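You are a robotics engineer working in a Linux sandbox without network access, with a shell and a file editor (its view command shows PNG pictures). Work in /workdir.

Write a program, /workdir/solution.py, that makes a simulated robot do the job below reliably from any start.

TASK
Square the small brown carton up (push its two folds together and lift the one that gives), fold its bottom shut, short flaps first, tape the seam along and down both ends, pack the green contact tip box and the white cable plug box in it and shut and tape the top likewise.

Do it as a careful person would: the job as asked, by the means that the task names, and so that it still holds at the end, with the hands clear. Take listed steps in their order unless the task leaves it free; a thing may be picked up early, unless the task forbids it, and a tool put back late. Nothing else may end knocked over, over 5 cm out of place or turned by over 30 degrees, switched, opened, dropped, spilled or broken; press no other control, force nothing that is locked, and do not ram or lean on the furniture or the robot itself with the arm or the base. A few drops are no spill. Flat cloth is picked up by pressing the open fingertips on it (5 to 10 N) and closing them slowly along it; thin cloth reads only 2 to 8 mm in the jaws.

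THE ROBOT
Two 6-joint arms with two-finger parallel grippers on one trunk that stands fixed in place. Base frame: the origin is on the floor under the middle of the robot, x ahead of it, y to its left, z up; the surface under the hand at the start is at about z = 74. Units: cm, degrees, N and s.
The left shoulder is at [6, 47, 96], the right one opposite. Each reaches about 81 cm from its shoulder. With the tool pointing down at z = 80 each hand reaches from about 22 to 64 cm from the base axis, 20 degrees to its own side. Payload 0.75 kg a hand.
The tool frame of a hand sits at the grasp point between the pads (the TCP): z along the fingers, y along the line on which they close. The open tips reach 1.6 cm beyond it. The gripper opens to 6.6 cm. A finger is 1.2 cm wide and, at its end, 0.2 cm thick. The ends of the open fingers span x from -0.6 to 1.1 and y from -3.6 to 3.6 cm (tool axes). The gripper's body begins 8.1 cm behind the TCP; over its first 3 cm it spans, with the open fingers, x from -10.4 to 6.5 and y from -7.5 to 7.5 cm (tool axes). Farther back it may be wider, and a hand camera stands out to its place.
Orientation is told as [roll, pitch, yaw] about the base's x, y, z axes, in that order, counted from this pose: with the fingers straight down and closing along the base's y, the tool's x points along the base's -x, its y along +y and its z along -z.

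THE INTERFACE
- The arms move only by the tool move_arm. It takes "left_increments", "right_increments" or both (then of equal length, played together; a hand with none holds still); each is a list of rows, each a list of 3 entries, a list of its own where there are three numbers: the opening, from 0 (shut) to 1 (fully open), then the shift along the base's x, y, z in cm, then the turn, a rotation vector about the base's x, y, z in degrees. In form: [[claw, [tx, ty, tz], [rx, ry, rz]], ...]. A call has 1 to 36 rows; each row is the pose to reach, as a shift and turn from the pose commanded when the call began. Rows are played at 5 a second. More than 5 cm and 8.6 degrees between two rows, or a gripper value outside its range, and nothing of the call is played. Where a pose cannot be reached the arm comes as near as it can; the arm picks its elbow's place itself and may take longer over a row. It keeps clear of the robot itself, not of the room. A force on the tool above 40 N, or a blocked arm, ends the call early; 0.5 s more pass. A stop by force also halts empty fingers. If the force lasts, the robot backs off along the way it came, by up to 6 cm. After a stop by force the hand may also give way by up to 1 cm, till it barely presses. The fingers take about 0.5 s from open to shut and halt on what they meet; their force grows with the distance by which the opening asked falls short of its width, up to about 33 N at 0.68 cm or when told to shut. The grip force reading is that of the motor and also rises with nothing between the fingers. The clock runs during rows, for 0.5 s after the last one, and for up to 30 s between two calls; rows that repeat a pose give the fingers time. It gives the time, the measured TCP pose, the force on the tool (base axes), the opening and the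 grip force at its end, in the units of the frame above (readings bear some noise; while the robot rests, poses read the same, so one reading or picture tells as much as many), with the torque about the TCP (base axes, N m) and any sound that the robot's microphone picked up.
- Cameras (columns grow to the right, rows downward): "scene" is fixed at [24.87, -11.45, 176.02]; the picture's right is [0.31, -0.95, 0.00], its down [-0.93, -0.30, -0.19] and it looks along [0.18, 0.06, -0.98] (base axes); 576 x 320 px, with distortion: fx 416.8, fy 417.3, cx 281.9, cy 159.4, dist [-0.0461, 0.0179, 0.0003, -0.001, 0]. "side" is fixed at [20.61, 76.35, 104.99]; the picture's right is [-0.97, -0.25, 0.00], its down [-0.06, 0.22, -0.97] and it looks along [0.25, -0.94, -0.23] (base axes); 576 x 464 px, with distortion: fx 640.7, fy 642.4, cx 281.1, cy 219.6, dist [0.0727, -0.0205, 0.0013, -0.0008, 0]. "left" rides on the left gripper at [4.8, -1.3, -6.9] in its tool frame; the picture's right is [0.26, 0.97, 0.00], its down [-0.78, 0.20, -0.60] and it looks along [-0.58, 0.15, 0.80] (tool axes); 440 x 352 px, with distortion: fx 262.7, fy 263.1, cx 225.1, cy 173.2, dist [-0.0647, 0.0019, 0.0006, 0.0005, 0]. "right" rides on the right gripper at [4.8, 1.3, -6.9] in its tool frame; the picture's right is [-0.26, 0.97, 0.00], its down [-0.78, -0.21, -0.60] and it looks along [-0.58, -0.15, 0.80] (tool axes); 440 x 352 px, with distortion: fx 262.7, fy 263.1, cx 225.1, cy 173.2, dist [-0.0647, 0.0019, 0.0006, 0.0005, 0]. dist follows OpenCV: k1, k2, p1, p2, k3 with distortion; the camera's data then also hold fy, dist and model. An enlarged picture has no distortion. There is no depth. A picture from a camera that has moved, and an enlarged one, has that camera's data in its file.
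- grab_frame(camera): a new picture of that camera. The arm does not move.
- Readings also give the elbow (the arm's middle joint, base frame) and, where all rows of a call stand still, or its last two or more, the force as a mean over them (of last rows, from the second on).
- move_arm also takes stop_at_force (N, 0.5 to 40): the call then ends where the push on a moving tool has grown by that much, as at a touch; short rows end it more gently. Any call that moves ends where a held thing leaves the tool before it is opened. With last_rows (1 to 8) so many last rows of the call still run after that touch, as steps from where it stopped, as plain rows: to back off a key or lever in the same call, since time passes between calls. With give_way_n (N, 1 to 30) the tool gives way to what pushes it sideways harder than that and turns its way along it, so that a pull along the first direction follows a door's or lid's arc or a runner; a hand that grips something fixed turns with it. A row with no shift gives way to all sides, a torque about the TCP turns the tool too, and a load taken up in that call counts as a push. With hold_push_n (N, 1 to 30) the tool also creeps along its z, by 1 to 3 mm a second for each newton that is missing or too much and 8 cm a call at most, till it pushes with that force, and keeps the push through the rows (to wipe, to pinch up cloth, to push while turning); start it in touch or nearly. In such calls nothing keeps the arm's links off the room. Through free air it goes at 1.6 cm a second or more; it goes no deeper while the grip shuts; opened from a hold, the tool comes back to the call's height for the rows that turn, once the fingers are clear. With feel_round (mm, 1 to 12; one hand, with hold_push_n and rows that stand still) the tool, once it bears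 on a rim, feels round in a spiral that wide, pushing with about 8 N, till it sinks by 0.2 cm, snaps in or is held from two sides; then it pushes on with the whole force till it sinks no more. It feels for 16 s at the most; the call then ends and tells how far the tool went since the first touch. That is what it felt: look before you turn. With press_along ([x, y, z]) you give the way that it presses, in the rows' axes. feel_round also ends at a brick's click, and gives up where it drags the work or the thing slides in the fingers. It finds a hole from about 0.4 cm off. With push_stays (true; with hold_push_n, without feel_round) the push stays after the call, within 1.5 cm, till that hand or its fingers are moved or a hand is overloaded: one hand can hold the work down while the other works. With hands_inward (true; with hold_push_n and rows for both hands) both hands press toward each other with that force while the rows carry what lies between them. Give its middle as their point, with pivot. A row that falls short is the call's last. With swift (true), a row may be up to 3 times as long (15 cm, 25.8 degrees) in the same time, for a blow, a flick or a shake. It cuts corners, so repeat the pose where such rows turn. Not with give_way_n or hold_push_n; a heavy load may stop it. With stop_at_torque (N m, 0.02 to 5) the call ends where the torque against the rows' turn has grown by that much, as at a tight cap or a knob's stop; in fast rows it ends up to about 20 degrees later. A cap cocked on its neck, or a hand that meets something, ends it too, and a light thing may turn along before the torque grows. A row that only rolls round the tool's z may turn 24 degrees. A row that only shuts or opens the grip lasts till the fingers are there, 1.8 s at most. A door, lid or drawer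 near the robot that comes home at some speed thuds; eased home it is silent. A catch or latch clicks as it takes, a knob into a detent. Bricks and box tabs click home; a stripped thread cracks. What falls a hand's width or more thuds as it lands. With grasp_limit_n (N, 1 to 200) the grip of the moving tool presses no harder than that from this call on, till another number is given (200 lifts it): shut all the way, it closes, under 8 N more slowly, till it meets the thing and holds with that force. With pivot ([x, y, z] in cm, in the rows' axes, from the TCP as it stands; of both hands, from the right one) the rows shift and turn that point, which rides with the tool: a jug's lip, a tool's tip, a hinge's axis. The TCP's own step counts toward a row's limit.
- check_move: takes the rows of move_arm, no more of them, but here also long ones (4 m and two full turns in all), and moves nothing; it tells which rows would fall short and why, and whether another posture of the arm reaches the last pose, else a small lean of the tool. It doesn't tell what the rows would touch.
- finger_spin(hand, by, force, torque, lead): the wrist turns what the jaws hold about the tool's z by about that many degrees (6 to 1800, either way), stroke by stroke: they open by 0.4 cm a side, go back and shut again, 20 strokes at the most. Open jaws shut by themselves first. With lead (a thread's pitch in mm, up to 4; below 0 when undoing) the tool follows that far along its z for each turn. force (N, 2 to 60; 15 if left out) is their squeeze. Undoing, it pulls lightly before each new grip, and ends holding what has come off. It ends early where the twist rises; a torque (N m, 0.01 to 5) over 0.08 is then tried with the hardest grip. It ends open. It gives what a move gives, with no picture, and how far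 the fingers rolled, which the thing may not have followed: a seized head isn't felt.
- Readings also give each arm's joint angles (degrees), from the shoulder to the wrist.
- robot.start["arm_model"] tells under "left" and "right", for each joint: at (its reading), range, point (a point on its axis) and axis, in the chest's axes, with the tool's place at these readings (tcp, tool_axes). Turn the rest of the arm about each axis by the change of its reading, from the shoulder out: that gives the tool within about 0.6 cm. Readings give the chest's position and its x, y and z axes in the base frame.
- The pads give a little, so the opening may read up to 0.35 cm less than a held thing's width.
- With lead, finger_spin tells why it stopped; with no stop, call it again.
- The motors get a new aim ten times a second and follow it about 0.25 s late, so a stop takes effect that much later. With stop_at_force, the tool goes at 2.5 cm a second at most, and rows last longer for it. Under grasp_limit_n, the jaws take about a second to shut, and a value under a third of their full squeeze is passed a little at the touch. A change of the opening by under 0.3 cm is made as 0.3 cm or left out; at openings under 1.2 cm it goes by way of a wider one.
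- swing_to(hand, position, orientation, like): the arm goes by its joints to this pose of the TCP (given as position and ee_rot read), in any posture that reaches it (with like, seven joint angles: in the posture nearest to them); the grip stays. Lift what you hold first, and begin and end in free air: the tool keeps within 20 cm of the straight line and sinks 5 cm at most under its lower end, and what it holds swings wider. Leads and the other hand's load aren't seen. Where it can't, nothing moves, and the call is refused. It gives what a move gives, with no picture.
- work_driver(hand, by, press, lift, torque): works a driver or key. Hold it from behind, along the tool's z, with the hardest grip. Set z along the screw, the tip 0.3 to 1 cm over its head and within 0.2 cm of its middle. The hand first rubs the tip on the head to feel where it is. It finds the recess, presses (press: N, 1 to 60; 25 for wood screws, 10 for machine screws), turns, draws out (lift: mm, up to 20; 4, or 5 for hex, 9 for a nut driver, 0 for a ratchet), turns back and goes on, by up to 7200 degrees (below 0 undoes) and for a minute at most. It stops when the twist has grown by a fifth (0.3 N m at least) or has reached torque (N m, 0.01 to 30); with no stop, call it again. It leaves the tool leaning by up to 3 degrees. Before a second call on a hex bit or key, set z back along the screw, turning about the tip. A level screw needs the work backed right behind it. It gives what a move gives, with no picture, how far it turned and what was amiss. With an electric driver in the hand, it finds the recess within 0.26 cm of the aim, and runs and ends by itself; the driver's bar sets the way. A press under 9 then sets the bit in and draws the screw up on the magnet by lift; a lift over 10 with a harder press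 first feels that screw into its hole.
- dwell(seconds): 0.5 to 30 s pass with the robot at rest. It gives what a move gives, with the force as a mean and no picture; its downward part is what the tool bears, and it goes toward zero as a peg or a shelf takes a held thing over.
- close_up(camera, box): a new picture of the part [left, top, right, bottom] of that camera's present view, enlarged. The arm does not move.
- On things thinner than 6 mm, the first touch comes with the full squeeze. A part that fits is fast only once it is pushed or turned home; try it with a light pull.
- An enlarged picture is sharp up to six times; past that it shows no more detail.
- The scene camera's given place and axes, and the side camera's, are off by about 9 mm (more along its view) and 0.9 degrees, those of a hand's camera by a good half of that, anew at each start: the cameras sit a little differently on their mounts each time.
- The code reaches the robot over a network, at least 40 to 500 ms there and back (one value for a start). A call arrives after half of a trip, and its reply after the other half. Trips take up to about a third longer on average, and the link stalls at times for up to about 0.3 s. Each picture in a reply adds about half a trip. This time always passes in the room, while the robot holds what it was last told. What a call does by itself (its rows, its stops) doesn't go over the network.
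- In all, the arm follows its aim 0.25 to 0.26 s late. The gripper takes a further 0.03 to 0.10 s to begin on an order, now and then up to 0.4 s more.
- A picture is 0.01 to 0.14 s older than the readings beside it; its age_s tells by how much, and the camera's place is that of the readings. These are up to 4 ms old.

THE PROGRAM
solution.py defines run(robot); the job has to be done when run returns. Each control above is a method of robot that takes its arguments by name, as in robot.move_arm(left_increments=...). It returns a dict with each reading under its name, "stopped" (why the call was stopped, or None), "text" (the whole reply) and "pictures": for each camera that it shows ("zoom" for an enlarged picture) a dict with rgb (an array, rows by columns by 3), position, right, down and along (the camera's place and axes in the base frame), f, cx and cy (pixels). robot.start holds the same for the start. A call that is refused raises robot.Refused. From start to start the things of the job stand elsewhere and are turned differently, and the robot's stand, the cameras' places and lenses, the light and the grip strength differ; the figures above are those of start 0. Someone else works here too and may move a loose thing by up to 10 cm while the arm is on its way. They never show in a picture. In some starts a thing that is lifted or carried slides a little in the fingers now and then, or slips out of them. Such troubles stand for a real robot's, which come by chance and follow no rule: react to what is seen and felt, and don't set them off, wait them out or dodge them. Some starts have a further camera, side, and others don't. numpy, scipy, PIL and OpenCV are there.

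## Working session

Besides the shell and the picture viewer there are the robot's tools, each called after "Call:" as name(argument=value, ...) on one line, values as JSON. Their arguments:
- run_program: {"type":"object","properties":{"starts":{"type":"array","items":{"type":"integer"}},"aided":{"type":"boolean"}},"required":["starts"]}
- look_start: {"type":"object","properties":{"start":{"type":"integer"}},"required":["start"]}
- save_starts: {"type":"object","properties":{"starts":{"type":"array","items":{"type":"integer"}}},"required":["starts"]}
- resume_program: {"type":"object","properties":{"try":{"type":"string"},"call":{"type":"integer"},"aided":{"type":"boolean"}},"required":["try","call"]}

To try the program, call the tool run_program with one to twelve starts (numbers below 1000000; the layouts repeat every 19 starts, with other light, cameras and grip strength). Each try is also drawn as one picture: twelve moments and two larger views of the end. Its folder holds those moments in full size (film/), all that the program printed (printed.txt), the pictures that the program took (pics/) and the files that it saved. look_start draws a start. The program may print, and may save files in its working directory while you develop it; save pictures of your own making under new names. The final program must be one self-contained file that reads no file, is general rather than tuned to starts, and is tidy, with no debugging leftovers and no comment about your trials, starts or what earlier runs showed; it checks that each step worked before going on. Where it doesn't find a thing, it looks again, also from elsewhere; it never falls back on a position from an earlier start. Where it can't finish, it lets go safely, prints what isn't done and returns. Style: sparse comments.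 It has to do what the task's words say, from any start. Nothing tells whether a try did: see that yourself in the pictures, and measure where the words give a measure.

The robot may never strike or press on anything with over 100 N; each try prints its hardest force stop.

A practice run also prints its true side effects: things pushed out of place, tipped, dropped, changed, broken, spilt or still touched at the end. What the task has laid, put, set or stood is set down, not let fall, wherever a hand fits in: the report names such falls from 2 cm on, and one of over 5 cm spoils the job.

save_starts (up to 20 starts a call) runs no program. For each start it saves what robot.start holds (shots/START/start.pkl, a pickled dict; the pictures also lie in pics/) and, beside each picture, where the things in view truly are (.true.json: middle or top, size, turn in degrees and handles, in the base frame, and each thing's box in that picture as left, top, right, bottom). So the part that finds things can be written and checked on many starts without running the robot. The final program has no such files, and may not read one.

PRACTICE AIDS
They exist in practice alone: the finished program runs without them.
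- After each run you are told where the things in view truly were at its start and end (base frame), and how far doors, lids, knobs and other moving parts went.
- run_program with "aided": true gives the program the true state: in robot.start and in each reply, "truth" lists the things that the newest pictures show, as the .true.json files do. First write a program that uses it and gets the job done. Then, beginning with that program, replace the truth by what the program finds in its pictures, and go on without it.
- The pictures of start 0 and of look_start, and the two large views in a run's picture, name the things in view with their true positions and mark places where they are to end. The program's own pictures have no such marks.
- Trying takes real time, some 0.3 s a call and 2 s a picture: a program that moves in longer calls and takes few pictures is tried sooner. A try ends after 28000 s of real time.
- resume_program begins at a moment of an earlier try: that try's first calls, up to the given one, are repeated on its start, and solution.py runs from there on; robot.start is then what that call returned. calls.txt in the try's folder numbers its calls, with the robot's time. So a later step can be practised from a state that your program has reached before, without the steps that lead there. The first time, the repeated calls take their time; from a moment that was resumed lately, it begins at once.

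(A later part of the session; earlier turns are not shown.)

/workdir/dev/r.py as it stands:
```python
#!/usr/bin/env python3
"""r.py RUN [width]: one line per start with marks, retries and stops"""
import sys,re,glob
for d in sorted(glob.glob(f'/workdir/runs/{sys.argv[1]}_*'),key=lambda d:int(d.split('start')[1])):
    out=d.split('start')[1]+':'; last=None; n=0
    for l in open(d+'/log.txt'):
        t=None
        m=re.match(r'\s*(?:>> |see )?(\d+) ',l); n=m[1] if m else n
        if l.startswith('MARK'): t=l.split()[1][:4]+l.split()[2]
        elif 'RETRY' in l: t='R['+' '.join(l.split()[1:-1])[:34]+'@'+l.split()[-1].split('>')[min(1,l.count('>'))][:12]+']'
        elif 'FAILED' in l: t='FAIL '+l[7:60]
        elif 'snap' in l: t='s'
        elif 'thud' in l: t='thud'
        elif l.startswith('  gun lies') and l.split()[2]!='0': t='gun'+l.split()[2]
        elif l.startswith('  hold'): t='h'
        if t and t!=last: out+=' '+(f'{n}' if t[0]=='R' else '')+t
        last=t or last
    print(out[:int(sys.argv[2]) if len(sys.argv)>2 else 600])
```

Call:
run_program(starts=[58,60,68,66,71,62,63,65,59,67,72,75], aided=true)

```text
start 58: the program ran to its end; ended at 1231 s after 788 calls; force stops 0; side effects: none; picture: runs/105_start58/film.png
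truly, at the start (base frame, cm): green contact tip box middle [46.7, 13.8, 75.7], turned 57.0 degrees; small brown carton inside top [44.1, -10.1, 82.8], turned -72.0 degrees; white cable plug box middle [58.4, 14.1, 76.2], turned 93.0 degrees; small brown carton back bottom flap middle [44.5, -27.8, 75.2], turned to 0.0 degrees (shut 90.0, open 0.0); small brown carton front bottom flap middle [39.4, -11.6, 74.2], turned to 0.0 degrees (shut 90.0, open 0.0); small brown carton left bottom flap middle [38.7, -8.2, 74.9], turned to 0.0 degrees (shut 90.0, open 0.0); small brown carton right bottom flap middle [46.0, -31.0, 74.5], turned to -0.0 degrees (shut 90.0, open 0.0); small brown carton back wall middle [53.5, -25.0, 75.2], turned to 178.0 degrees (shut 90.0, open 0.0); small brown carton left wall middle [47.3, -5.4, 74.9], turned to 2.0 degrees (shut 90.0, open 0.0); small brown carton right wall middle [54.6, -28.3, 74.5], turned to 2.0 degrees (shut 90.0, open 0.0); small brown carton back top flap middle [62.4, -22.1, 75.2], turned to 0.0 degrees (shut 90.0, open 0.0); small brown carton front top flap middle [57.3, -5.9, 74.2], turned to 0.0 degrees (shut 90.0, open 0.0); small brown carton left top flap middle [55.8, -2.7, 74.9], turned to 0.0 degrees (shut 90.0, open 0.0); small brown carton right top flap middle [63.1, -25.6, 74.5], turned to -0.0 degrees (shut 90.0, open 0.0)
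truly, at the end (base frame, cm): small brown carton middle [41.0, -19.4, 79.2], turned 131.0 degrees; green contact tip box middle [50.4, -11.0, 76.5], turned 133.0 degrees; small brown carton inside top [47.6, -13.7, 74.8], turned 131.0 degrees; white cable plug box middle [45.2, -16.7, 77.0], turned 132.0 degrees
truly, parts that move: small brown carton back bottom flap turns from 90 (shut) to 0 (open) degrees: 0 at the start, -2.6 to 90.3 on the way, 90 at the end; small brown carton front bottom flap turns from 90 (shut) to 0 (open) degrees: 0 at the start, -0.4 to 90.3 on the way, 90 at the end; small brown carton left bottom flap turns from 90 (shut) to 0 (open) degrees: 0 at the start, 0 to 118.5 on the way, 89.7 at the end; small brown carton right bottom flap turns from 90 (shut) to 0 (open) degrees: -0 at the start, -0 to 114.2 on the way, 89.7 at the end; small brown carton back wall turns from 90 (shut) to 0 (open) degrees: 178 at the start, 45 to 178 on the way, 90.7 at the end; small brown carton left wall turns from 90 (shut) to 0 (open) degrees: 2 at the start, 2 to 135 on the way, 89.3 at the end; small brown carton right wall turns from 90 (shut) to 0 (open) degrees: 2 at the start, 2 to 135 on the way, 89.3 at the end; small brown carton back top flap turns from 90 (shut) to 0 (open) degrees: 0 at the start, -1.4 to 90.3 on the way, 90.3 at the end

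start 60: the program ran to its end; ended at 2057 s after 1023 calls; force stops 1, the hardest at 40 N; side effects: none; picture: runs/105_start60/film.png
truly, at the start (base frame, cm): green contact tip box middle [48.6, 15.7, 75.7], turned 107.0 degrees; small brown carton inside top [49.5, -16.7, 82.8], turned -91.0 degrees; white cable plug box middle [63.1, 6.2, 76.2], turned -92.0 degrees; small brown carton front bottom flap middle [44.5, -16.6, 74.2], turned to 0.0 degrees (shut 90.0, open 0.0); small brown carton back bottom flap middle [44.2, -33.6, 75.2], turned to 0.0 degrees (shut 90.0, open 0.0); small brown carton left bottom flap middle [45.0, -13.1, 74.9], turned to 0.0 degrees (shut 90.0, open 0.0); small brown carton right bottom flap middle [44.5, -37.2, 74.5], turned to -0.0 degrees (shut 90.0, open 0.0); small brown carton back wall middle [53.6, -33.8, 75.2], turned to 178.0 degrees (shut 90.0, open 0.0); small brown carton left wall middle [54.0, -13.3, 74.9], turned to 2.0 degrees (shut 90.0, open 0.0); small brown carton right wall middle [53.5, -37.4, 74.5], turned to 2.0 degrees (shut 90.0, open 0.0); small brown carton front top flap middle [63.3, -17.0, 74.2], turned to 0.0 degrees (shut 90.0, open 0.0); small brown carton left top flap middle [63.0, -13.5, 74.9], turned to 0.0 degrees (shut 90.0, open 0.0); small brown carton back top flap middle [63.0, -34.0, 75.2], turned to 0.0 degrees (shut 90.0, open 0.0); small brown carton right top flap middle [62.5, -37.5, 74.5], turned to -0.0 degrees (shut 90.0, open 0.0)
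truly, at the end (base frame, cm): small brown carton middle [42.6, -18.8, 79.2], turned 133.0 degrees; green contact tip box middle [51.7, -9.6, 76.5], turned 133.0 degrees; small brown carton inside top [48.9, -12.8, 74.8], turned 133.0 degrees; white cable plug box middle [46.4, -15.3, 77.0], turned -47.0 degrees
truly, parts that move: small brown carton front bottom flap turns from 90 (shut) to 0 (open) degrees: 0 at the start, -0.3 to 90.3 on the way, 90 at the end; small brown carton back bottom flap turns from 90 (shut) to 0 (open) degrees: 0 at the start, -2.6 to 90.3 on the way, 90 at the end; small brown carton left bottom flap turns from 90 (shut) to 0 (open) degrees: 0 at the start, 0 to 118.5 on the way, 89.7 at the end; small brown carton right bottom flap turns from 90 (shut) to 0 (open) degrees: -0 at the start, -0 to 117.1 on the way, 89.7 at the end; small brown carton back wall turns from 90 (shut) to 0 (open) degrees: 178 at the start, 45 to 178 on the way, 91.2 at the end; small brown carton left wall turns from 90 (shut) to 0 (open) degrees: 2 at the start, 2 to 135 on the way, 88.8 at the end; small brown carton right wall turns from 90 (shut) to 0 (open) degrees: 2 at the start, 2 to 135 on the way, 88.8 at the end; small brown carton front top flap turns from 90 (shut) to 0 (open) degrees: 0 at the start, -1.3 to 90.3 on the way, 89.8 at the end

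start 68: the program ran to its end; ended at 1166 s after 693 calls; force stops 0; side effects: none; picture: runs/105_start68/film.png
truly, at the start (base frame, cm): small brown carton middle [36.2, -7.4, 74.2], turned -84.0 degrees; green contact tip box middle [37.4, 21.5, 75.7], turned 102.0 degrees; small brown carton inside top [31.7, -7.8, 82.8], turned -84.0 degrees; white cable plug box middle [49.2, 14.2, 76.2], turned -141.0 degrees; small brown carton back bottom flap middle [28.5, -25.2, 75.2], turned to 0.0 degrees (shut 90.0, open 0.0); small brown carton back wall middle [37.9, -24.3, 75.2], turned to 178.0 degrees (shut 90.0, open 0.0); small brown carton front bottom flap middle [26.8, -8.3, 74.2], turned to 0.0 degrees (shut 90.0, open 0.0); small brown carton left wall middle [35.8, -3.9, 74.9], turned to 2.0 degrees (shut 90.0, open 0.0); small brown carton left bottom flap middle [26.9, -4.8, 74.9], turned to 0.0 degrees (shut 90.0, open 0.0); small brown carton left top flap middle [44.8, -3.0, 74.9], turned to 0.0 degrees (shut 90.0, open 0.0); small brown carton right bottom flap middle [29.3, -28.7, 74.5], turned to -0.0 degrees (shut 90.0, open 0.0); small brown carton right wall middle [38.2, -27.8, 74.5], turned to 2.0 degrees (shut 90.0, open 0.0); small brown carton back top flap middle [47.2, -23.4, 75.2], turned to 0.0 degrees (shut 90.0, open 0.0); small brown carton front top flap middle [45.5, -6.5, 74.2], turned to 0.0 degrees (shut 90.0, open 0.0); folded orange t-shirt middle [46.0, 46.6, 76.9], turned -89.0 degrees; small brown carton right top flap middle [47.1, -26.9, 74.5], turned to -0.0 degrees (shut 90.0, open 0.0)
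truly, at the end (base frame, cm): small brown carton middle [32.7, -21.9, 79.2], turned 131.0 degrees; green contact tip box middle [42.2, -13.6, 76.5], turned 131.0 degrees; small brown carton inside top [39.3, -16.2, 74.8], turned 131.0 degrees; white cable plug box middle [36.7, -19.2, 77.0], turned 131.0 degrees; folded orange t-shirt middle [46.0, 46.6, 76.9], turned -89.0 degrees; red tape gun middle [46.3, -54.6, 76.9], turned -1.0 degrees; folded orange t-shirt middle [46.6, 45.8, 74.9], turned -91.0 degrees
truly, parts that move: small brown carton back bottom flap turns from 90 (shut) to 0 (open) degrees: 0 at the start, -2.5 to 90.3 on the way, 90 at the end; small brown carton back wall turns from 90 (shut) to 0 (open) degrees: 178 at the start, 45 to 178 on the way, 90.9 at the end; small brown carton front bottom flap turns from 90 (shut) to 0 (open) degrees: 0 at the start, -0.8 to 90.3 on the way, 90 at the end; small brown carton left wall turns from 90 (shut) to 0 (open) degrees: 2 at the start, 2 to 135 on the way, 89.1 at the end; small brown carton left bottom flap turns from 90 (shut) to 0 (open) degrees: 0 at the start, 0 to 119 on the way, 89.7 at the end; small brown carton left top flap turns from 90 (shut) to 0 (open) degrees: 0 at the start, 0 to 119.1 on the way, 90 at the end; small brown carton right bottom flap turns from 90 (shut) to 0 (open) degrees: -0 at the start, -0 to 114.8 on the way, 89.7 at the end; small brown carton right wall turns from 90 (shut) to 0 (open) degrees: 2 at the start, 2 to 135 on the way, 89.1 at the end

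start 66: the program ran to its end; ended at 1111 s after 687 calls; force stops 0; side effects: none; picture: runs/105_start66/film.png
truly, at the start (base frame, cm): small brown carton middle [47.8, -13.4, 74.2], turned -79.0 degrees; green contact tip box middle [40.5, 10.5, 75.7], turned 66.0 degrees; small brown carton inside top [43.4, -14.3, 82.8], turned -79.0 degrees; white cable plug box middle [58.4, 18.2, 76.2], turned 133.0 degrees; small brown carton left bottom flap middle [38.2, -11.7, 74.9], turned to 0.0 degrees (shut 90.0, open 0.0); small brown carton front bottom flap middle [38.6, -15.3, 74.2], turned to 0.0 degrees (shut 90.0, open 0.0); small brown carton left wall middle [47.1, -9.9, 74.9], turned to 2.0 degrees (shut 90.0, open 0.0); small brown carton back bottom flap middle [41.9, -31.9, 75.2], turned to 0.0 degrees (shut 90.0, open 0.0); small brown carton back wall middle [51.1, -30.0, 75.2], turned to 178.0 degrees (shut 90.0, open 0.0); small brown carton left top flap middle [55.9, -8.2, 74.9], turned to 0.0 degrees (shut 90.0, open 0.0); small brown carton front top flap middle [57.0, -11.5, 74.2], turned to 0.0 degrees (shut 90.0, open 0.0); small brown carton back top flap middle [60.3, -28.2, 75.2], turned to 0.0 degrees (shut 90.0, open 0.0)
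truly, at the end (base frame, cm): small brown carton middle [36.6, -20.5, 79.2], turned 132.0 degrees; green contact tip box middle [46.2, -11.7, 76.5], turned 131.0 degrees; small brown carton inside top [43.1, -14.7, 74.8], turned 132.0 degrees; white cable plug box middle [40.8, -17.1, 77.0], turned 132.0 degrees
truly, parts that move: small brown carton left bottom flap turns from 90 (shut) to 0 (open) degrees: 0 at the start, 0 to 118.4 on the way, 89.7 at the end; small brown carton front bottom flap turns from 90 (shut) to 0 (open) degrees: 0 at the start, -0.1 to 90.3 on the way, 90 at the end; small brown carton left wall turns from 90 (shut) to 0 (open) degrees: 2 at the start, 2 to 135 on the way, 89 at the end; small brown carton back bottom flap turns from 90 (shut) to 0 (open) degrees: 0 at the start, -2.8 to 90.3 on the way, 90 at the end; small brown carton back wall turns from 90 (shut) to 0 (open) degrees: 178 at the start, 45 to 178 on the way, 91 at the end; small brown carton left top flap turns from 90 (shut) to 0 (open) degrees: 0 at the start, 0 to 119 on the way, 90 at the end; small brown carton front top flap turns from 90 (shut) to 0 (open) degrees: 0 at the start, -1.4 to 90.3 on the way, 90.1 at the end; small brown carton back top flap turns from 90 (shut) to 0 (open) degrees: 0 at the start, -1.8 to 90.3 on the way, 90.3 at the end

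start 71: the program ran to its end; ended at 1335 s after 730 calls; force stops 0; side effects: none; picture: runs/105_start71/film.png
truly, at the start (base frame, cm): small brown carton middle [49.6, -18.6, 74.2], turned -81.0 degrees; green contact tip box middle [44.0, 16.5, 75.7], turned -127.0 degrees; small brown carton inside top [45.2, -19.3, 82.8], turned -81.0 degrees; white cable plug box middle [58.8, 11.3, 76.2], turned 82.0 degrees; small brown carton left bottom flap middle [40.1, -16.5, 74.9], turned to 0.0 degrees (shut 90.0, open 0.0); small brown carton front bottom flap middle [40.3, -20.1, 74.2], turned to 0.0 degrees (shut 90.0, open 0.0); small brown carton left wall middle [49.0, -15.1, 74.9], turned to 2.0 degrees (shut 90.0, open 0.0); small brown carton back bottom flap middle [43.0, -36.8, 75.2], turned to 0.0 degrees (shut 90.0, open 0.0); small brown carton left top flap middle [57.9, -13.7, 74.9], turned to 0.0 degrees (shut 90.0, open 0.0); small brown carton right bottom flap middle [44.0, -40.2, 74.5], turned to -0.0 degrees (shut 90.0, open 0.0); small brown carton back wall middle [52.3, -35.3, 75.2], turned to 178.0 degrees (shut 90.0, open 0.0); small brown carton front top flap middle [58.8, -17.1, 74.2], turned to 0.0 degrees (shut 90.0, open 0.0)
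truly, at the end (base frame, cm): small brown carton middle [35.7, -20.4, 79.2], turned 132.0 degrees; green contact tip box middle [45.1, -11.8, 76.5], turned 131.0 degrees; small brown carton inside top [42.2, -14.6, 74.8], turned 132.0 degrees; white cable plug box middle [39.8, -17.4, 77.0], turned 131.0 degrees
truly, parts that move: small brown carton left bottom flap turns from 90 (shut) to 0 (open) degrees: 0 at the start, 0 to 119 on the way, 89.7 at the end; small brown carton front bottom flap turns from 90 (shut) to 0 (open) degrees: 0 at the start, -0.2 to 90.3 on the way, 90 at the end; small brown carton left wall turns from 90 (shut) to 0 (open) degrees: 2 at the start, 2 to 135 on the way, 88.8 at the end; small brown carton back bottom flap turns from 90 (shut) to 0 (open) degrees: 0 at the start, -4.6 to 90.3 on the way, 90 at the end; small brown carton left top flap turns from 90 (shut) to 0 (open) degrees: 0 at the start, 0 to 119.1 on the way, 90 at the end; small brown carton right bottom flap turns from 90 (shut) to 0 (open) degrees: -0 at the start, -0.2 to 118 on the way, 89.7 at the end; small brown carton back wall turns from 90 (shut) to 0 (open) degrees: 178 at the start, 45 to 178 on the way, 91.2 at the end; small brown carton front top flap turns from 90 (shut) to 0 (open) degrees: 0 at the start, -2.9 to 90.3 on the way, 90.1 at the end

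start 62: the program ran to its end; ended at 1459 s after 695 calls; force stops 0; side effects: none; picture: runs/105_start62/film.png
truly, at the start (base frame, cm): small brown carton middle [51.0, -16.0, 74.2], turned -90.0 degrees; green contact tip box middle [41.3, 15.6, 75.7], turned 108.0 degrees; small brown carton inside top [46.5, -16.0, 82.8], turned -90.0 degrees; white cable plug box middle [55.7, 9.4, 76.2], turned -78.0 degrees; small brown carton back bottom flap middle [41.6, -33.0, 75.2], turned to 0.0 degrees (shut 90.0, open 0.0); small brown carton right bottom flap middle [42.0, -36.5, 74.5], turned to -0.0 degrees (shut 90.0, open 0.0); small brown carton back wall middle [51.0, -33.0, 75.2], turned to 178.0 degrees (shut 90.0, open 0.0); small brown carton front bottom flap middle [41.6, -16.0, 74.2], turned to 0.0 degrees (shut 90.0, open 0.0); small brown carton left bottom flap middle [42.0, -12.5, 74.9], turned to 0.0 degrees (shut 90.0, open 0.0); small brown carton back top flap middle [60.4, -33.0, 75.2], turned to 0.0 degrees (shut 90.0, open 0.0); small brown carton left wall middle [51.0, -12.5, 74.9], turned to 2.0 degrees (shut 90.0, open 0.0); small brown carton front top flap middle [60.4, -16.0, 74.2], turned to 0.0 degrees (shut 90.0, open 0.0); small brown carton left top flap middle [60.0, -12.5, 74.9], turned to 0.0 degrees (shut 90.0, open 0.0); red tape gun middle [55.0, -54.5, 76.9], turned 0.0 degrees
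truly, at the end (base frame, cm): small brown carton middle [35.9, -20.6, 79.2], turned 130.0 degrees; green contact tip box middle [45.5, -12.0, 76.5], turned 132.0 degrees; small brown carton inside top [42.6, -15.0, 74.8], turned 130.0 degrees; white cable plug box middle [39.6, -17.2, 77.0], turned -51.0 degrees
truly, parts that move: small brown carton back bottom flap turns from 90 (shut) to 0 (open) degrees: 0 at the start, -2.9 to 90.3 on the way, 90 at the end; small brown carton right bottom flap turns from 90 (shut) to 0 (open) degrees: -0 at the start, -0 to 117.1 on the way, 89.7 at the end; small brown carton back wall turns from 90 (shut) to 0 (open) degrees: 178 at the start, 45 to 178 on the way, 91.2 at the end; small brown carton front bottom flap turns from 90 (shut) to 0 (open) degrees: 0 at the start, -0.3 to 90.3 on the way, 90 at the end; small brown carton left bottom flap turns from 90 (shut) to 0 (open) degrees: 0 at the start, 0 to 118.6 on the way, 89.7 at the end; small brown carton back top flap turns from 90 (shut) to 0 (open) degrees: 0 at the start, -1.7 to 90.3 on the way, 90.3 at the end; small brown carton left wall turns from 90 (shut) to 0 (open) degrees: 2 at the start, 2 to 135 on the way, 88.8 at the end; small brown carton front top flap turns from 90 (shut) to 0 (open) degrees: 0 at the start, -1.6 to 90.3 on the way, 90.1 at the end

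start 63: the program ran to its end; ended at 1236 s after 701 calls; force stops 0; side effects: none; picture: runs/105_start63/film.png
truly, at the start (base frame, cm): small brown carton middle [52.7, -16.5, 74.2], turned -105.0 degrees; green contact tip box middle [38.6, 15.8, 75.7], turned 153.0 degrees; small brown carton inside top [48.4, -15.3, 82.8], turned -105.0 degrees; white cable plug box middle [54.5, 16.6, 76.2], turned -166.0 degrees; small brown carton front bottom flap middle [43.7, -14.1, 74.2], turned to 0.0 degrees (shut 90.0, open 0.0); small brown carton left bottom flap middle [45.0, -10.8, 74.9], turned to 0.0 degrees (shut 90.0, open 0.0); small brown carton back bottom flap middle [39.2, -30.5, 75.2], turned to 0.0 degrees (shut 90.0, open 0.0); small brown carton right bottom flap middle [38.7, -34.0, 74.5], turned to -0.0 degrees (shut 90.0, open 0.0); small brown carton left wall middle [53.6, -13.1, 74.9], turned to 2.0 degrees (shut 90.0, open 0.0); small brown carton back wall middle [48.3, -32.9, 75.2], turned to 178.0 degrees (shut 90.0, open 0.0); folded orange t-shirt middle [51.0, 41.6, 76.9], turned -89.0 degrees
truly, at the end (base frame, cm): small brown carton middle [32.7, -21.3, 79.2], turned 131.0 degrees; green contact tip box middle [41.7, -12.6, 76.5], turned 133.0 degrees; small brown carton inside top [39.3, -15.6, 74.8], turned 131.0 degrees; white cable plug box middle [36.6, -18.2, 77.0], turned 130.0 degrees
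truly, parts that move: small brown carton front bottom flap turns from 90 (shut) to 0 (open) degrees: 0 at the start, -0.5 to 90.3 on the way, 90 at the end; small brown carton left bottom flap turns from 90 (shut) to 0 (open) degrees: 0 at the start, 0 to 118.6 on the way, 89.7 at the end; small brown carton back bottom flap turns from 90 (shut) to 0 (open) degrees: 0 at the start, -2.6 to 90.3 on the way, 90 at the end; small brown carton right bottom flap turns from 90 (shut) to 0 (open) degrees: -0 at the start, -0.2 to 117.7 on the way, 89.7 at the end; small brown carton left wall turns from 90 (shut) to 0 (open) degrees: 2 at the start, 2 to 135 on the way, 89.1 at the end; small brown carton back wall turns from 90 (shut) to 0 (open) degrees: 178 at the start, 45 to 178 on the way, 90.9 at the end; small brown carton left top flap turns from 90 (shut) to 0 (open) degrees: 0 at the start, 0 to 118.9 on the way, 90 at the end; small brown carton front top flap turns from 90 (shut) to 0 (open) degrees: 0 at the start, -1.1 to 90.3 on the way, 90.1 at the end

start 65: the program ran to its end; ended at 1229 s after 726 calls; force stops 0; side effects: none; picture: runs/105_start65/film.png
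truly, at the start (base frame, cm): small brown carton middle [48.9, -16.8, 74.2], turned -89.0 degrees; green contact tip box middle [37.9, 17.2, 75.7], turned 162.0 degrees; small brown carton inside top [44.4, -16.9, 82.8], turned -89.0 degrees; white cable plug box middle [54.4, 11.9, 76.2], turned 53.0 degrees; small brown carton front bottom flap middle [39.5, -17.0, 74.2], turned to 0.0 degrees (shut 90.0, open 0.0); small brown carton left bottom flap middle [39.8, -13.4, 74.9], turned to 0.0 degrees (shut 90.0, open 0.0); small brown carton back bottom flap middle [39.8, -33.9, 75.2], turned to 0.0 degrees (shut 90.0, open 0.0); small brown carton left wall middle [48.8, -13.3, 74.9], turned to 2.0 degrees (shut 90.0, open 0.0); small brown carton back wall middle [49.2, -33.8, 75.2], turned to 178.0 degrees (shut 90.0, open 0.0); small brown carton left top flap middle [57.8, -13.1, 74.9], turned to 0.0 degrees (shut 90.0, open 0.0); small brown carton front top flap middle [58.3, -16.6, 74.2], turned to 0.0 degrees (shut 90.0, open 0.0); small brown carton back top flap middle [58.6, -33.6, 75.2], turned to 0.0 degrees (shut 90.0, open 0.0)
truly, at the end (base frame, cm): small brown carton middle [32.9, -21.6, 79.2], turned 132.0 degrees; green contact tip box middle [41.8, -13.1, 76.5], turned 133.0 degrees; small brown carton inside top [39.4, -15.9, 74.8], turned 132.0 degrees; white cable plug box middle [36.5, -18.6, 77.0], turned 131.0 degrees; red tape gun middle [47.7, -58.4, 76.9], turned 8.0 degrees; folded orange t-shirt middle [51.0, 46.6, 76.9], turned -89.0 degrees
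truly, parts that move: small brown carton front bottom flap turns from 90 (shut) to 0 (open) degrees: 0 at the start, -0.1 to 90.3 on the way, 90 at the end; small brown carton left bottom flap turns from 90 (shut) to 0 (open) degrees: 0 at the start, 0 to 114.6 on the way, 89.7 at the end; small brown carton back bottom flap turns from 90 (shut) to 0 (open) degrees: 0 at the start, -2.5 to 90.3 on the way, 90 at the end; small brown carton left wall turns from 90 (shut) to 0 (open) degrees: 2 at the start, 2 to 135 on the way, 88.8 at the end; small brown carton back wall turns from 90 (shut) to 0 (open) degrees: 178 at the start, 45 to 178 on the way, 91.2 at the end; small brown carton left top flap turns from 90 (shut) to 0 (open) degrees: 0 at the start, 0 to 119.3 on the way, 90 at the end; small brown carton front top flap turns from 90 (shut) to 0 (open) degrees: 0 at the start, -1.4 to 90.3 on the way, 90.1 at the end; small brown carton back top flap turns from 90 (shut) to 0 (open) degrees: 0 at the start, -1.3 to 90.3 on the way, 90.3 at the end

start 59: the program ran to its end; ended at 1261 s after 720 calls; force stops 0; side effects: none; picture: runs/105_start59/film.png
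truly, at the start (base frame, cm): small brown carton middle [46.0, -26.7, 74.2], turned -94.0 degrees; green contact tip box middle [36.7, 11.3, 75.7], turned 149.0 degrees; small brown carton inside top [41.6, -26.4, 82.8], turned -94.0 degrees; white cable plug box middle [56.5, 13.4, 76.2], turned 59.0 degrees; small brown carton left bottom flap middle [37.3, -22.6, 74.9], turned to 0.0 degrees (shut 90.0, open 0.0); small brown carton front bottom flap middle [36.7, -26.1, 74.2], turned to 0.0 degrees (shut 90.0, open 0.0); folded orange t-shirt middle [51.0, 41.6, 76.9], turned -89.0 degrees; small brown carton left wall middle [46.3, -23.2, 74.9], turned to 2.0 degrees (shut 90.0, open 0.0); folded orange t-shirt middle [51.6, 40.8, 74.9], turned -91.0 degrees; small brown carton back bottom flap middle [35.5, -43.1, 75.2], turned to 0.0 degrees (shut 90.0, open 0.0); small brown carton back wall middle [44.9, -43.7, 75.2], turned to 178.0 degrees (shut 90.0, open 0.0); small brown carton right bottom flap middle [35.7, -46.6, 74.5], turned to -0.0 degrees (shut 90.0, open 0.0); small brown carton left top flap middle [55.2, -23.9, 74.9], turned to 0.0 degrees (shut 90.0, open 0.0); small brown carton front top flap middle [55.4, -27.4, 74.2], turned to 0.0 degrees (shut 90.0, open 0.0); small brown carton back top flap middle [54.2, -44.3, 75.2], turned to 0.0 degrees (shut 90.0, open 0.0)
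truly, at the end (base frame, cm): small brown carton middle [33.3, -21.7, 79.2], turned 132.0 degrees; green contact tip box middle [42.4, -13.1, 76.5], turned 132.0 degrees; small brown carton inside top [39.7, -15.9, 74.8], turned 132.0 degrees; white cable plug box middle [36.7, -18.6, 77.5], turned -47.0 degrees; red tape gun middle [48.8, -61.0, 76.9], turned -24.0 degrees
truly, parts that move: small brown carton left bottom flap turns from 90 (shut) to 0 (open) degrees: 0 at the start, 0 to 119.3 on the way, 89.7 at the end; small brown carton front bottom flap turns from 90 (shut) to 0 (open) degrees: 0 at the start, -0.5 to 90.3 on the way, 90 at the end; small brown carton left wall turns from 90 (shut) to 0 (open) degrees: 2 at the start, 2 to 135 on the way, 89 at the end; small brown carton back bottom flap turns from 90 (shut) to 0 (open) degrees: 0 at the start, -2.6 to 90.3 on the way, 90 at the end; small brown carton back wall turns from 90 (shut) to 0 (open) degrees: 178 at the start, 45 to 178 on the way, 91 at the end; small brown carton right bottom flap turns from 90 (shut) to 0 (open) degrees: -0 at the start, -0.3 to 115.8 on the way, 89.7 at the end; small brown carton left top flap turns from 90 (shut) to 0 (open) degrees: 0 at the start, 0 to 114.5 on the way, 90 at the end; small brown carton front top flap turns from 90 (shut) to 0 (open) degrees: 0 at the start, -1 to 90.3 on the way, 90 at the end

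start 67: the program ran to its end; ended at 1396 s after 731 calls; force stops 0; side effects: none; picture: runs/105_start67/film.png
truly, at the start (base frame, cm): small brown carton middle [49.6, -15.4, 74.2], turned -103.0 degrees; green contact tip box middle [36.6, 8.1, 75.7], turned 41.0 degrees; small brown carton inside top [45.3, -14.4, 82.8], turned -103.0 degrees; white cable plug box middle [55.5, 4.6, 76.2], turned -23.0 degrees; small brown carton back bottom flap middle [36.7, -29.9, 75.2], turned to 0.0 degrees (shut 90.0, open 0.0); small brown carton front bottom flap middle [40.5, -13.3, 74.2], turned to 0.0 degrees (shut 90.0, open 0.0); small brown carton right bottom flap middle [36.3, -33.4, 74.5], turned to -0.0 degrees (shut 90.0, open 0.0); small brown carton back wall middle [45.8, -32.0, 75.2], turned to 178.0 degrees (shut 90.0, open 0.0); small brown carton left bottom flap middle [41.6, -10.0, 74.9], turned to 0.0 degrees (shut 90.0, open 0.0); small brown carton left wall middle [50.4, -12.0, 74.9], turned to 2.0 degrees (shut 90.0, open 0.0); small brown carton back top flap middle [55.0, -34.1, 75.2], turned to 0.0 degrees (shut 90.0, open 0.0); small brown carton front top flap middle [58.8, -17.5, 74.2], turned to 0.0 degrees (shut 90.0, open 0.0); small brown carton left top flap middle [59.2, -14.0, 74.9], turned to 0.0 degrees (shut 90.0, open 0.0); folded orange t-shirt middle [51.0, 41.6, 76.9], turned -89.0 degrees
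truly, at the end (base frame, cm): small brown carton middle [33.2, -21.8, 79.2], turned 131.0 degrees; green contact tip box middle [42.5, -13.4, 76.5], turned -48.0 degrees; small brown carton inside top [39.7, -16.1, 74.8], turned 131.0 degrees; white cable plug box middle [37.1, -18.9, 77.0], turned -48.0 degrees; red tape gun middle [48.8, -59.3, 76.9], turned -11.0 degrees; folded orange t-shirt middle [51.0, 41.6, 76.9], turned -89.0 degrees
truly, parts that move: small brown carton back bottom flap turns from 90 (shut) to 0 (open) degrees: 0 at the start, -3.3 to 90.3 on the way, 90 at the end; small brown carton front bottom flap turns from 90 (shut) to 0 (open) degrees: 0 at the start, -0.6 to 90.3 on the way, 90 at the end; small brown carton right bottom flap turns from 90 (shut) to 0 (open) degrees: -0 at the start, -0 to 111.8 on the way, 89.7 at the end; small brown carton back wall turns from 90 (shut) to 0 (open) degrees: 178 at the start, 45 to 178 on the way, 91 at the end; small brown carton left bottom flap turns from 90 (shut) to 0 (open) degrees: 0 at the start, 0 to 119 on the way, 89.7 at the end; small brown carton left wall turns from 90 (shut) to 0 (open) degrees: 2 at the start, 2 to 135 on the way, 89 at the end; small brown carton back top flap turns from 90 (shut) to 0 (open) degrees: 0 at the start, -1.1 to 90.3 on the way, 90.3 at the end; small brown carton front top flap turns from 90 (shut) to 0 (open) degrees: 0 at the start, -1 to 90.3 on the way, 90.1 at the end

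start 72: the program ran to its end; ended at 1248 s after 714 calls; force stops 0; side effects: none; picture: runs/105_start72/film.png
truly, at the start (base frame, cm): small brown carton middle [46.0, -26.0, 74.2], turned -90.0 degrees; green contact tip box middle [41.9, 11.4, 75.7], turned -32.0 degrees; small brown carton inside top [41.5, -26.0, 82.8], turned -90.0 degrees; white cable plug box middle [56.7, 5.6, 76.2], turned -138.0 degrees; small brown carton left bottom flap middle [37.0, -22.5, 74.9], turned to 0.0 degrees (shut 90.0, open 0.0); small brown carton front bottom flap middle [36.6, -26.0, 74.2], turned to 0.0 degrees (shut 90.0, open 0.0); small brown carton left wall middle [46.0, -22.5, 74.9], turned to 2.0 degrees (shut 90.0, open 0.0); small brown carton back bottom flap middle [36.6, -43.0, 75.2], turned to 0.0 degrees (shut 90.0, open 0.0); small brown carton back wall middle [46.0, -43.0, 75.2], turned to 178.0 degrees (shut 90.0, open 0.0); small brown carton left top flap middle [55.0, -22.5, 74.9], turned to 0.0 degrees (shut 90.0, open 0.0); small brown carton front top flap middle [55.4, -26.0, 74.2], turned to 0.0 degrees (shut 90.0, open 0.0); small brown carton right bottom flap middle [37.0, -46.5, 74.5], turned to -0.0 degrees (shut 90.0, open 0.0); small brown carton right wall middle [46.0, -46.5, 74.5], turned to 2.0 degrees (shut 90.0, open 0.0); small brown carton back top flap middle [55.4, -43.0, 75.2], turned to 0.0 degrees (shut 90.0, open 0.0); small brown carton right top flap middle [55.0, -46.5, 74.5], turned to -0.0 degrees (shut 90.0, open 0.0); carton leaflet middle [76.0, -31.0, 87.3], turned -90.0 degrees
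truly, at the end (base frame, cm): small brown carton middle [33.0, -21.9, 79.2], turned 131.0 degrees; green contact tip box middle [42.8, -13.8, 76.5], turned -48.0 degrees; small brown carton inside top [39.5, -16.2, 74.8], turned 131.0 degrees; white cable plug box middle [36.7, -18.9, 77.0], turned 130.0 degrees; red tape gun middle [51.1, -64.8, 76.9], turned 0.0 degrees
truly, parts that move: small brown carton left bottom flap turns from 90 (shut) to 0 (open) degrees: 0 at the start, 0 to 119.7 on the way, 89.7 at the end; small brown carton front bottom flap turns from 90 (shut) to 0 (open) degrees: 0 at the start, -0.1 to 90.3 on the way, 90 at the end; small brown carton left wall turns from 90 (shut) to 0 (open) degrees: 2 at the start, 2 to 135 on the way, 89 at the end; small brown carton back bottom flap turns from 90 (shut) to 0 (open) degrees: 0 at the start, -2.5 to 90.3 on the way, 90 at the end; small brown carton back wall turns from 90 (shut) to 0 (open) degrees: 178 at the start, 45 to 178 on the way, 91 at the end; small brown carton left top flap turns from 90 (shut) to 0 (open) degrees: 0 at the start, 0 to 118.5 on the way, 90 at the end; small brown carton front top flap turns from 90 (shut) to 0 (open) degrees: 0 at the start, -1.4 to 90.3 on the way, 90 at the end; small brown carton right bottom flap turns from 90 (shut) to 0 (open) degrees: -0 at the start, -0 to 115.4 on the way, 89.7 at the end

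start 75: the program ran to its end; ended at 1104 s after 674 calls; force stops 0; side effects: none; picture: runs/105_start75/film.png
truly, at the start (base frame, cm): green contact tip box middle [39.2, 6.0, 75.7], turned 23.0 degrees; small brown carton inside top [41.1, -22.0, 82.8], turned -98.0 degrees; white cable plug box middle [55.3, 14.1, 76.2], turned -105.0 degrees; small brown carton back wall middle [43.2, -39.5, 75.2], turned to 178.0 degrees (shut 90.0, open 0.0); small brown carton back bottom flap middle [33.9, -38.2, 75.2], turned to 0.0 degrees (shut 90.0, open 0.0); small brown carton right wall middle [42.7, -43.0, 74.5], turned to 2.0 degrees (shut 90.0, open 0.0); small brown carton back top flap middle [52.5, -40.8, 75.2], turned to 0.0 degrees (shut 90.0, open 0.0); small brown carton right bottom flap middle [33.8, -41.7, 74.5], turned to -0.0 degrees (shut 90.0, open 0.0); small brown carton right top flap middle [51.6, -44.2, 74.5], turned to -0.0 degrees (shut 90.0, open 0.0); small brown carton left wall middle [46.0, -19.2, 74.9], turned to 2.0 degrees (shut 90.0, open 0.0); small brown carton front bottom flap middle [36.3, -21.4, 74.2], turned to 0.0 degrees (shut 90.0, open 0.0); small brown carton front top flap middle [54.9, -24.0, 74.2], turned to 0.0 degrees (shut 90.0, open 0.0); small brown carton left bottom flap middle [37.1, -17.9, 74.9], turned to 0.0 degrees (shut 90.0, open 0.0); small brown carton left top flap middle [55.0, -20.4, 74.9], turned to 0.0 degrees (shut 90.0, open 0.0); red tape gun middle [52.9, -63.3, 76.9], turned 20.0 degrees
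truly, at the end (base frame, cm): small brown carton middle [32.0, -21.8, 79.2], turned 131.0 degrees; green contact tip box middle [41.5, -13.9, 76.5], turned -46.0 degrees; small brown carton inside top [38.6, -16.1, 74.8], turned 131.0 degrees; white cable plug box middle [35.6, -18.9, 77.0], turned -50.0 degrees; folded orange t-shirt middle [51.0, 41.6, 76.9], turned -89.0 degrees
truly, parts that move: small brown carton back wall turns from 90 (shut) to 0 (open) degrees: 178 at the start, 45 to 178 on the way, 90.9 at the end; small brown carton back bottom flap turns from 90 (shut) to 0 (open) degrees: 0 at the start, -2.5 to 90.3 on the way, 90 at the end; small brown carton right wall turns from 90 (shut) to 0 (open) degrees: 2 at the start, 2 to 135 on the way, 89.1 at the end; small brown carton back top flap turns from 90 (shut) to 0 (open) degrees: 0 at the start, -1.9 to 90.3 on the way, 90.3 at the end; small brown carton right bottom flap turns from 90 (shut) to 0 (open) degrees: -0 at the start, -0 to 115.9 on the way, 89.7 at the end; small brown carton right top flap turns from 90 (shut) to 0 (open) degrees: -0 at the start, -0 to 118.7 on the way, 90 at the end; small brown carton left wall turns from 90 (shut) to 0 (open) degrees: 2 at the start, 2 to 135 on the way, 89.1 at the end; small brown carton front bottom flap turns from 90 (shut) to 0 (open) degrees: 0 at the start, -0.4 to 90.3 on the way, 90 at the end
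```

```bash
cd /workdir && dev/r.py 105; dev/p.py 105 | cut -c1-220; grep -h "RETRY\|FAILED" runs/105_*/log.txt | cut -c1-200 | sort | uniq -c
```

```text
58: surv47 clea73 squa153 stan175 shut290 h s tape387 turn437 pack489 shut585 h s h s tape788
59: surv46 clea98 squa179 stan201 shut311 h s tape414 turn461 pack517 shut616 h s tape720
60: surv47 clea89 squa197 stan219 shut328 h s 397R[the roller has left the seam@lay_tape] h 483R[the arm was stopped: stopped in ro@lay_tape] s h s tape600 turn648 pack711 shut811 h s 892R[no tape is heard to come off the r@lay_tape] 894R[the arm was stopped: stopped in ro@put_gun_back] h 996R[the arm was stopped: stopped in ro@lay_tape] 997R[the arm was stopped: stopped in ro@put_gun_back] s tape1023
62: surv47 clea75 squa153 stan175 shut287 h s tape393 turn440 pack494 shut592 h s tape695
63: surv47 clea75 squa162 stan191 shut308 h s tape404 turn451 pack505 shut603 h s tape701
65: surv48 clea96 squa176 stan198 shut313 h s tape423 turn472 pack525 shut624 h s tape726
66: surv47 clea62 squa151 stan173 shut287 h s tape394 turn443 pack496 shut594 h s tape687
67: surv47 clea75 squa166 stan196 shut309 h s tape415 turn464 pack525 shut627 h s tape731
68: surv47 clea62 squa143 stan165 shut276 h s tape381 turn430 pack481 shut579 h s tape693
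71: surv47 clea88 squa199 stan221 shut336 h s tape429 turn478 pack530 shut627 h s tape730
72: surv46 clea88 squa171 stan193 shut306 h s tape412 turn461 pack516 shut616 h s tape714
75: surv46 clea61 squa139 stan161 shut274 h s tape377 turn426 pack481 shut575 h s tape674
58 B 310 h10/11     
58 B 313 h10/11 y+0.0 dz-0.3 R|R|R   top +0.1 +0.2 -0.1 RRRRRRRRRRR   d10 y+0.2 dz-0.7 R|R|R
58 T 607 h0/2     
58 T 609 h0/2 y+0.3 dz+0.2 R|R|R   top -0.2 +0.4 +0.5 RRRRRRRRRRR   d1 y+0.7 dz+1.2 R|...|...
58 T 715 h11/11     
58 T 718 h11/11 y+0.2 dz+0.2 ...|R|R   top -0.4 -0.1 +0.1 RRRRRRRRRRR   d10 y+0.2 dz-0.3 R|.R|R
59 B 330 h10/10     
59 B 333 h10/10 y-0.4 dz-0.8 ...|R|R   top -0.3 +0.1 +0.4 RRRRRRRRRRR   d10 y+0.3 dz-0.9 R|R|R
59 T 637 h13/13     
59 T 640 h13/13 y+0.0 dz-0.1 R|.R|R   top +0.0 +0.4 +0.5 RRRRRRRRRRR   d13 y+0.3 dz-0.2 R|.R|R
60 B 350 h2/4     
60 B 352 h2/3 y+0.2 dz-0.1 R|R|R   top -0.0 +0.6 +0.8 RRRRRRRRRRR   d3 y+0.7 dz+1.9 .R
60 B 444 h7/9     
60 B 446 h7/9 y+0.1 dz+0.1 R|R|R   top +0.1 +0.2 +0.1 RRRRRRRRRRR   d6 y+0.4 dz+1.2 ..
60 B 532 h3/5     
60 B 535 h3/4 y+0.5 dz-0.3 R|R|R   top +0.3 +0.3 +0.3 RRRRRRRRRRR   d2 y+0.2 dz-0.5 R|R|R
60 T 831 h0/2     
60 T 833 h0/2 y+0.5 dz+0.1 R|R|R   top +0.1 +0.4 +0.5 RRRRRRRRRRR   d1 y+0.4 dz+1.1 ...|...|...
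60 T 943 h6/7     
60 T 945 h6/7 y+0.1 dz+0.4 R|R|R   top +0.1 +0.3 +0.2 RRRRRRRRRRR   d6 y+0.2 dz+1.3 ...|...|...
62 B 307 h10/12     
62 B 309 h10/12 y+0.4 dz-0.7 R|...|R   top +0.1 +0.1 -0.3 RRRRRRRRRRR   d10 y-0.4 dz-1.7 R|.R|...
62 T 612 h10/12     
62 T 615 h10/12 y-0.1 dz-0.7 R|.R|.R   top -0.5 -0.6 -0.6 RRRRRRRRRRR   d9 y-0.4 dz-1.2 R|.R|.RS
63 B 327 h13/13     
63 B 329 h13/13 y-0.2 dz+0.1 R|R|R   top -0.5 +0.7 +0.2 RRRRRRRRRRR   d12 y+0.3 dz-0.7 R|R|R
63 T 622 h12/13     
63 T 624 h12/13 y-0.1 dz-0.2 R|R|R   top -0.5 -0.3 -0.2 RRRRRRRRRRR   d11 y-0.5 dz-0.9 R|R|R
65 B 335 h12/11     
65 B 337 h12/11 y-0.1 dz-0.1 R|.R|R   top -0.3 +0.3 +0.5 RRRRRRRRRRR   d11 y+0.6 dz-0.7 R|..R|...
65 T 646 h12/12     
65 T 648 h12/12 y-0.0 dz-0.4 R|R|R   top -0.2 -0.3 +0.2 RRRRRRRRRRR   d12 y+0.1 dz-1.1 R|.R|R
66 B 309 h15/15     
66 B 312 h15/15 y-0.2 dz-0.8 ...|R|R   top -0.2 +0.2 +0.1 RRRRRRRRRRR   d14 y-0.2 dz-1.4 R|.R|...
66 T 614 h14/13     
66 T 616 h14/13 y-0.5 dz+0.1 R|R|R   top -0.5 -0.0 +0.1 RRRRRRRRRRR   d12 y-0.5 dz-0.9 R|R|R
67 B 329 h9/12     
67 B 332 h9/11 y+0.1 dz-0.3 R|.R|R   top -0.3 +0.1 +0.2 RRRRRRRRRRR   d9 y-0.2 dz-1.0 R|...|R
67 T 649 h12/13     
67 T 652 h12/14 y+0.2 dz-0.4 R|.R|.R   top +0.1 -0.4 -0.0 RRRRRRRRRRR   d12 y-0.1 dz-0.8 R|R|R
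68 B 297 h11/13     
68 B 300 h11/13 y+0.0 dz-1.0 ...|R|R   top +0.1 +0.3 +0.2 RRRRRRRRRRR   d10 y+0.7 dz-2.0 R|.R|R
68 T 599 h9/11     
68 T 602 h9/11 y-0.2 dz-0.9 .R|.RS|..R   top -0.2 -0.1 +0.1 RRRRRRRRRRR   d8 y+0.5 dz+0.5 R|...|...
71 B 355 h0/-0     
71 B 357 h0/-0 y+0.1 dz-0.3 R|R|R   top +0.1 +0.1 +0.2 RRRRRRRRRRR   d-0 y+0.0 dz-0.7 R|R|R
71 T 647 h-0/-0     
71 T 650 h-0/-0 y-0.1 dz-0.4 R|R|R   top -0.0 +0.3 +0.3 RRRRRRRRRRR   d2 y+0.8 dz-1.0 R|.R|.RRS
72 B 327 h12/12     
72 B 329 h12/12 y+0.0 dz-0.5 R|R|...   top -0.1 +0.2 +0.6 RRRRRRRRRRR   d12 y+0.1 dz-1.4 R|R|.R
72 T 635 h9/10     
72 T 637 h9/10 y-0.1 dz-0.4 R|R|R   top -0.2 +0.3 +0.4 RRRRRRRRRRR   d10 y+0.1 dz-1.1 R|R|RRS
75 B 294 h4/6     
75 B 296 h4/6 y+0.5 dz-0.7 R|R|...   top +0.2 +0.1 +0.4 RRRRRRRRRRR   d4 y+0.1 dz-1.0 R|.R|.R
75 T 594 h9/11     
75 T 596 h9/11 y+0.1 dz-0.5 R|R|R   top -0.2 -0.4 -0.1 RRRRRRRRRRR   d8 y-0.0 dz-0.3 R|.R|R
      1   RETRY no tape is heard to come off the roll tape>lay_tape>roll
      1   RETRY the arm was stopped: stopped in row 10 (right hand): the force on the tool passed its limit at 40 N (the readings are from after the stop); the commanded pose is now the measured one tape>lay_
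      1   RETRY the arm was stopped: stopped in row 12 (right hand): the arm was blocked; the commanded pose is now the measured one tape>lay_tape>move>_play2>play
      1   RETRY the arm was stopped: stopped in row 6 (right hand): the arm was blocked; the commanded pose is now the measured one return_gun>put_gun_back>_travel2>travel>move>_play2>play
      1   RETRY the arm was stopped: stopped in row 8 (right hand): the arm was blocked; the commanded pose is now the measured one return_gun>put_gun_back>_travel2>travel>move>_play2>play
      1   RETRY the roller has left the seam tape>lay_tape>roll
```

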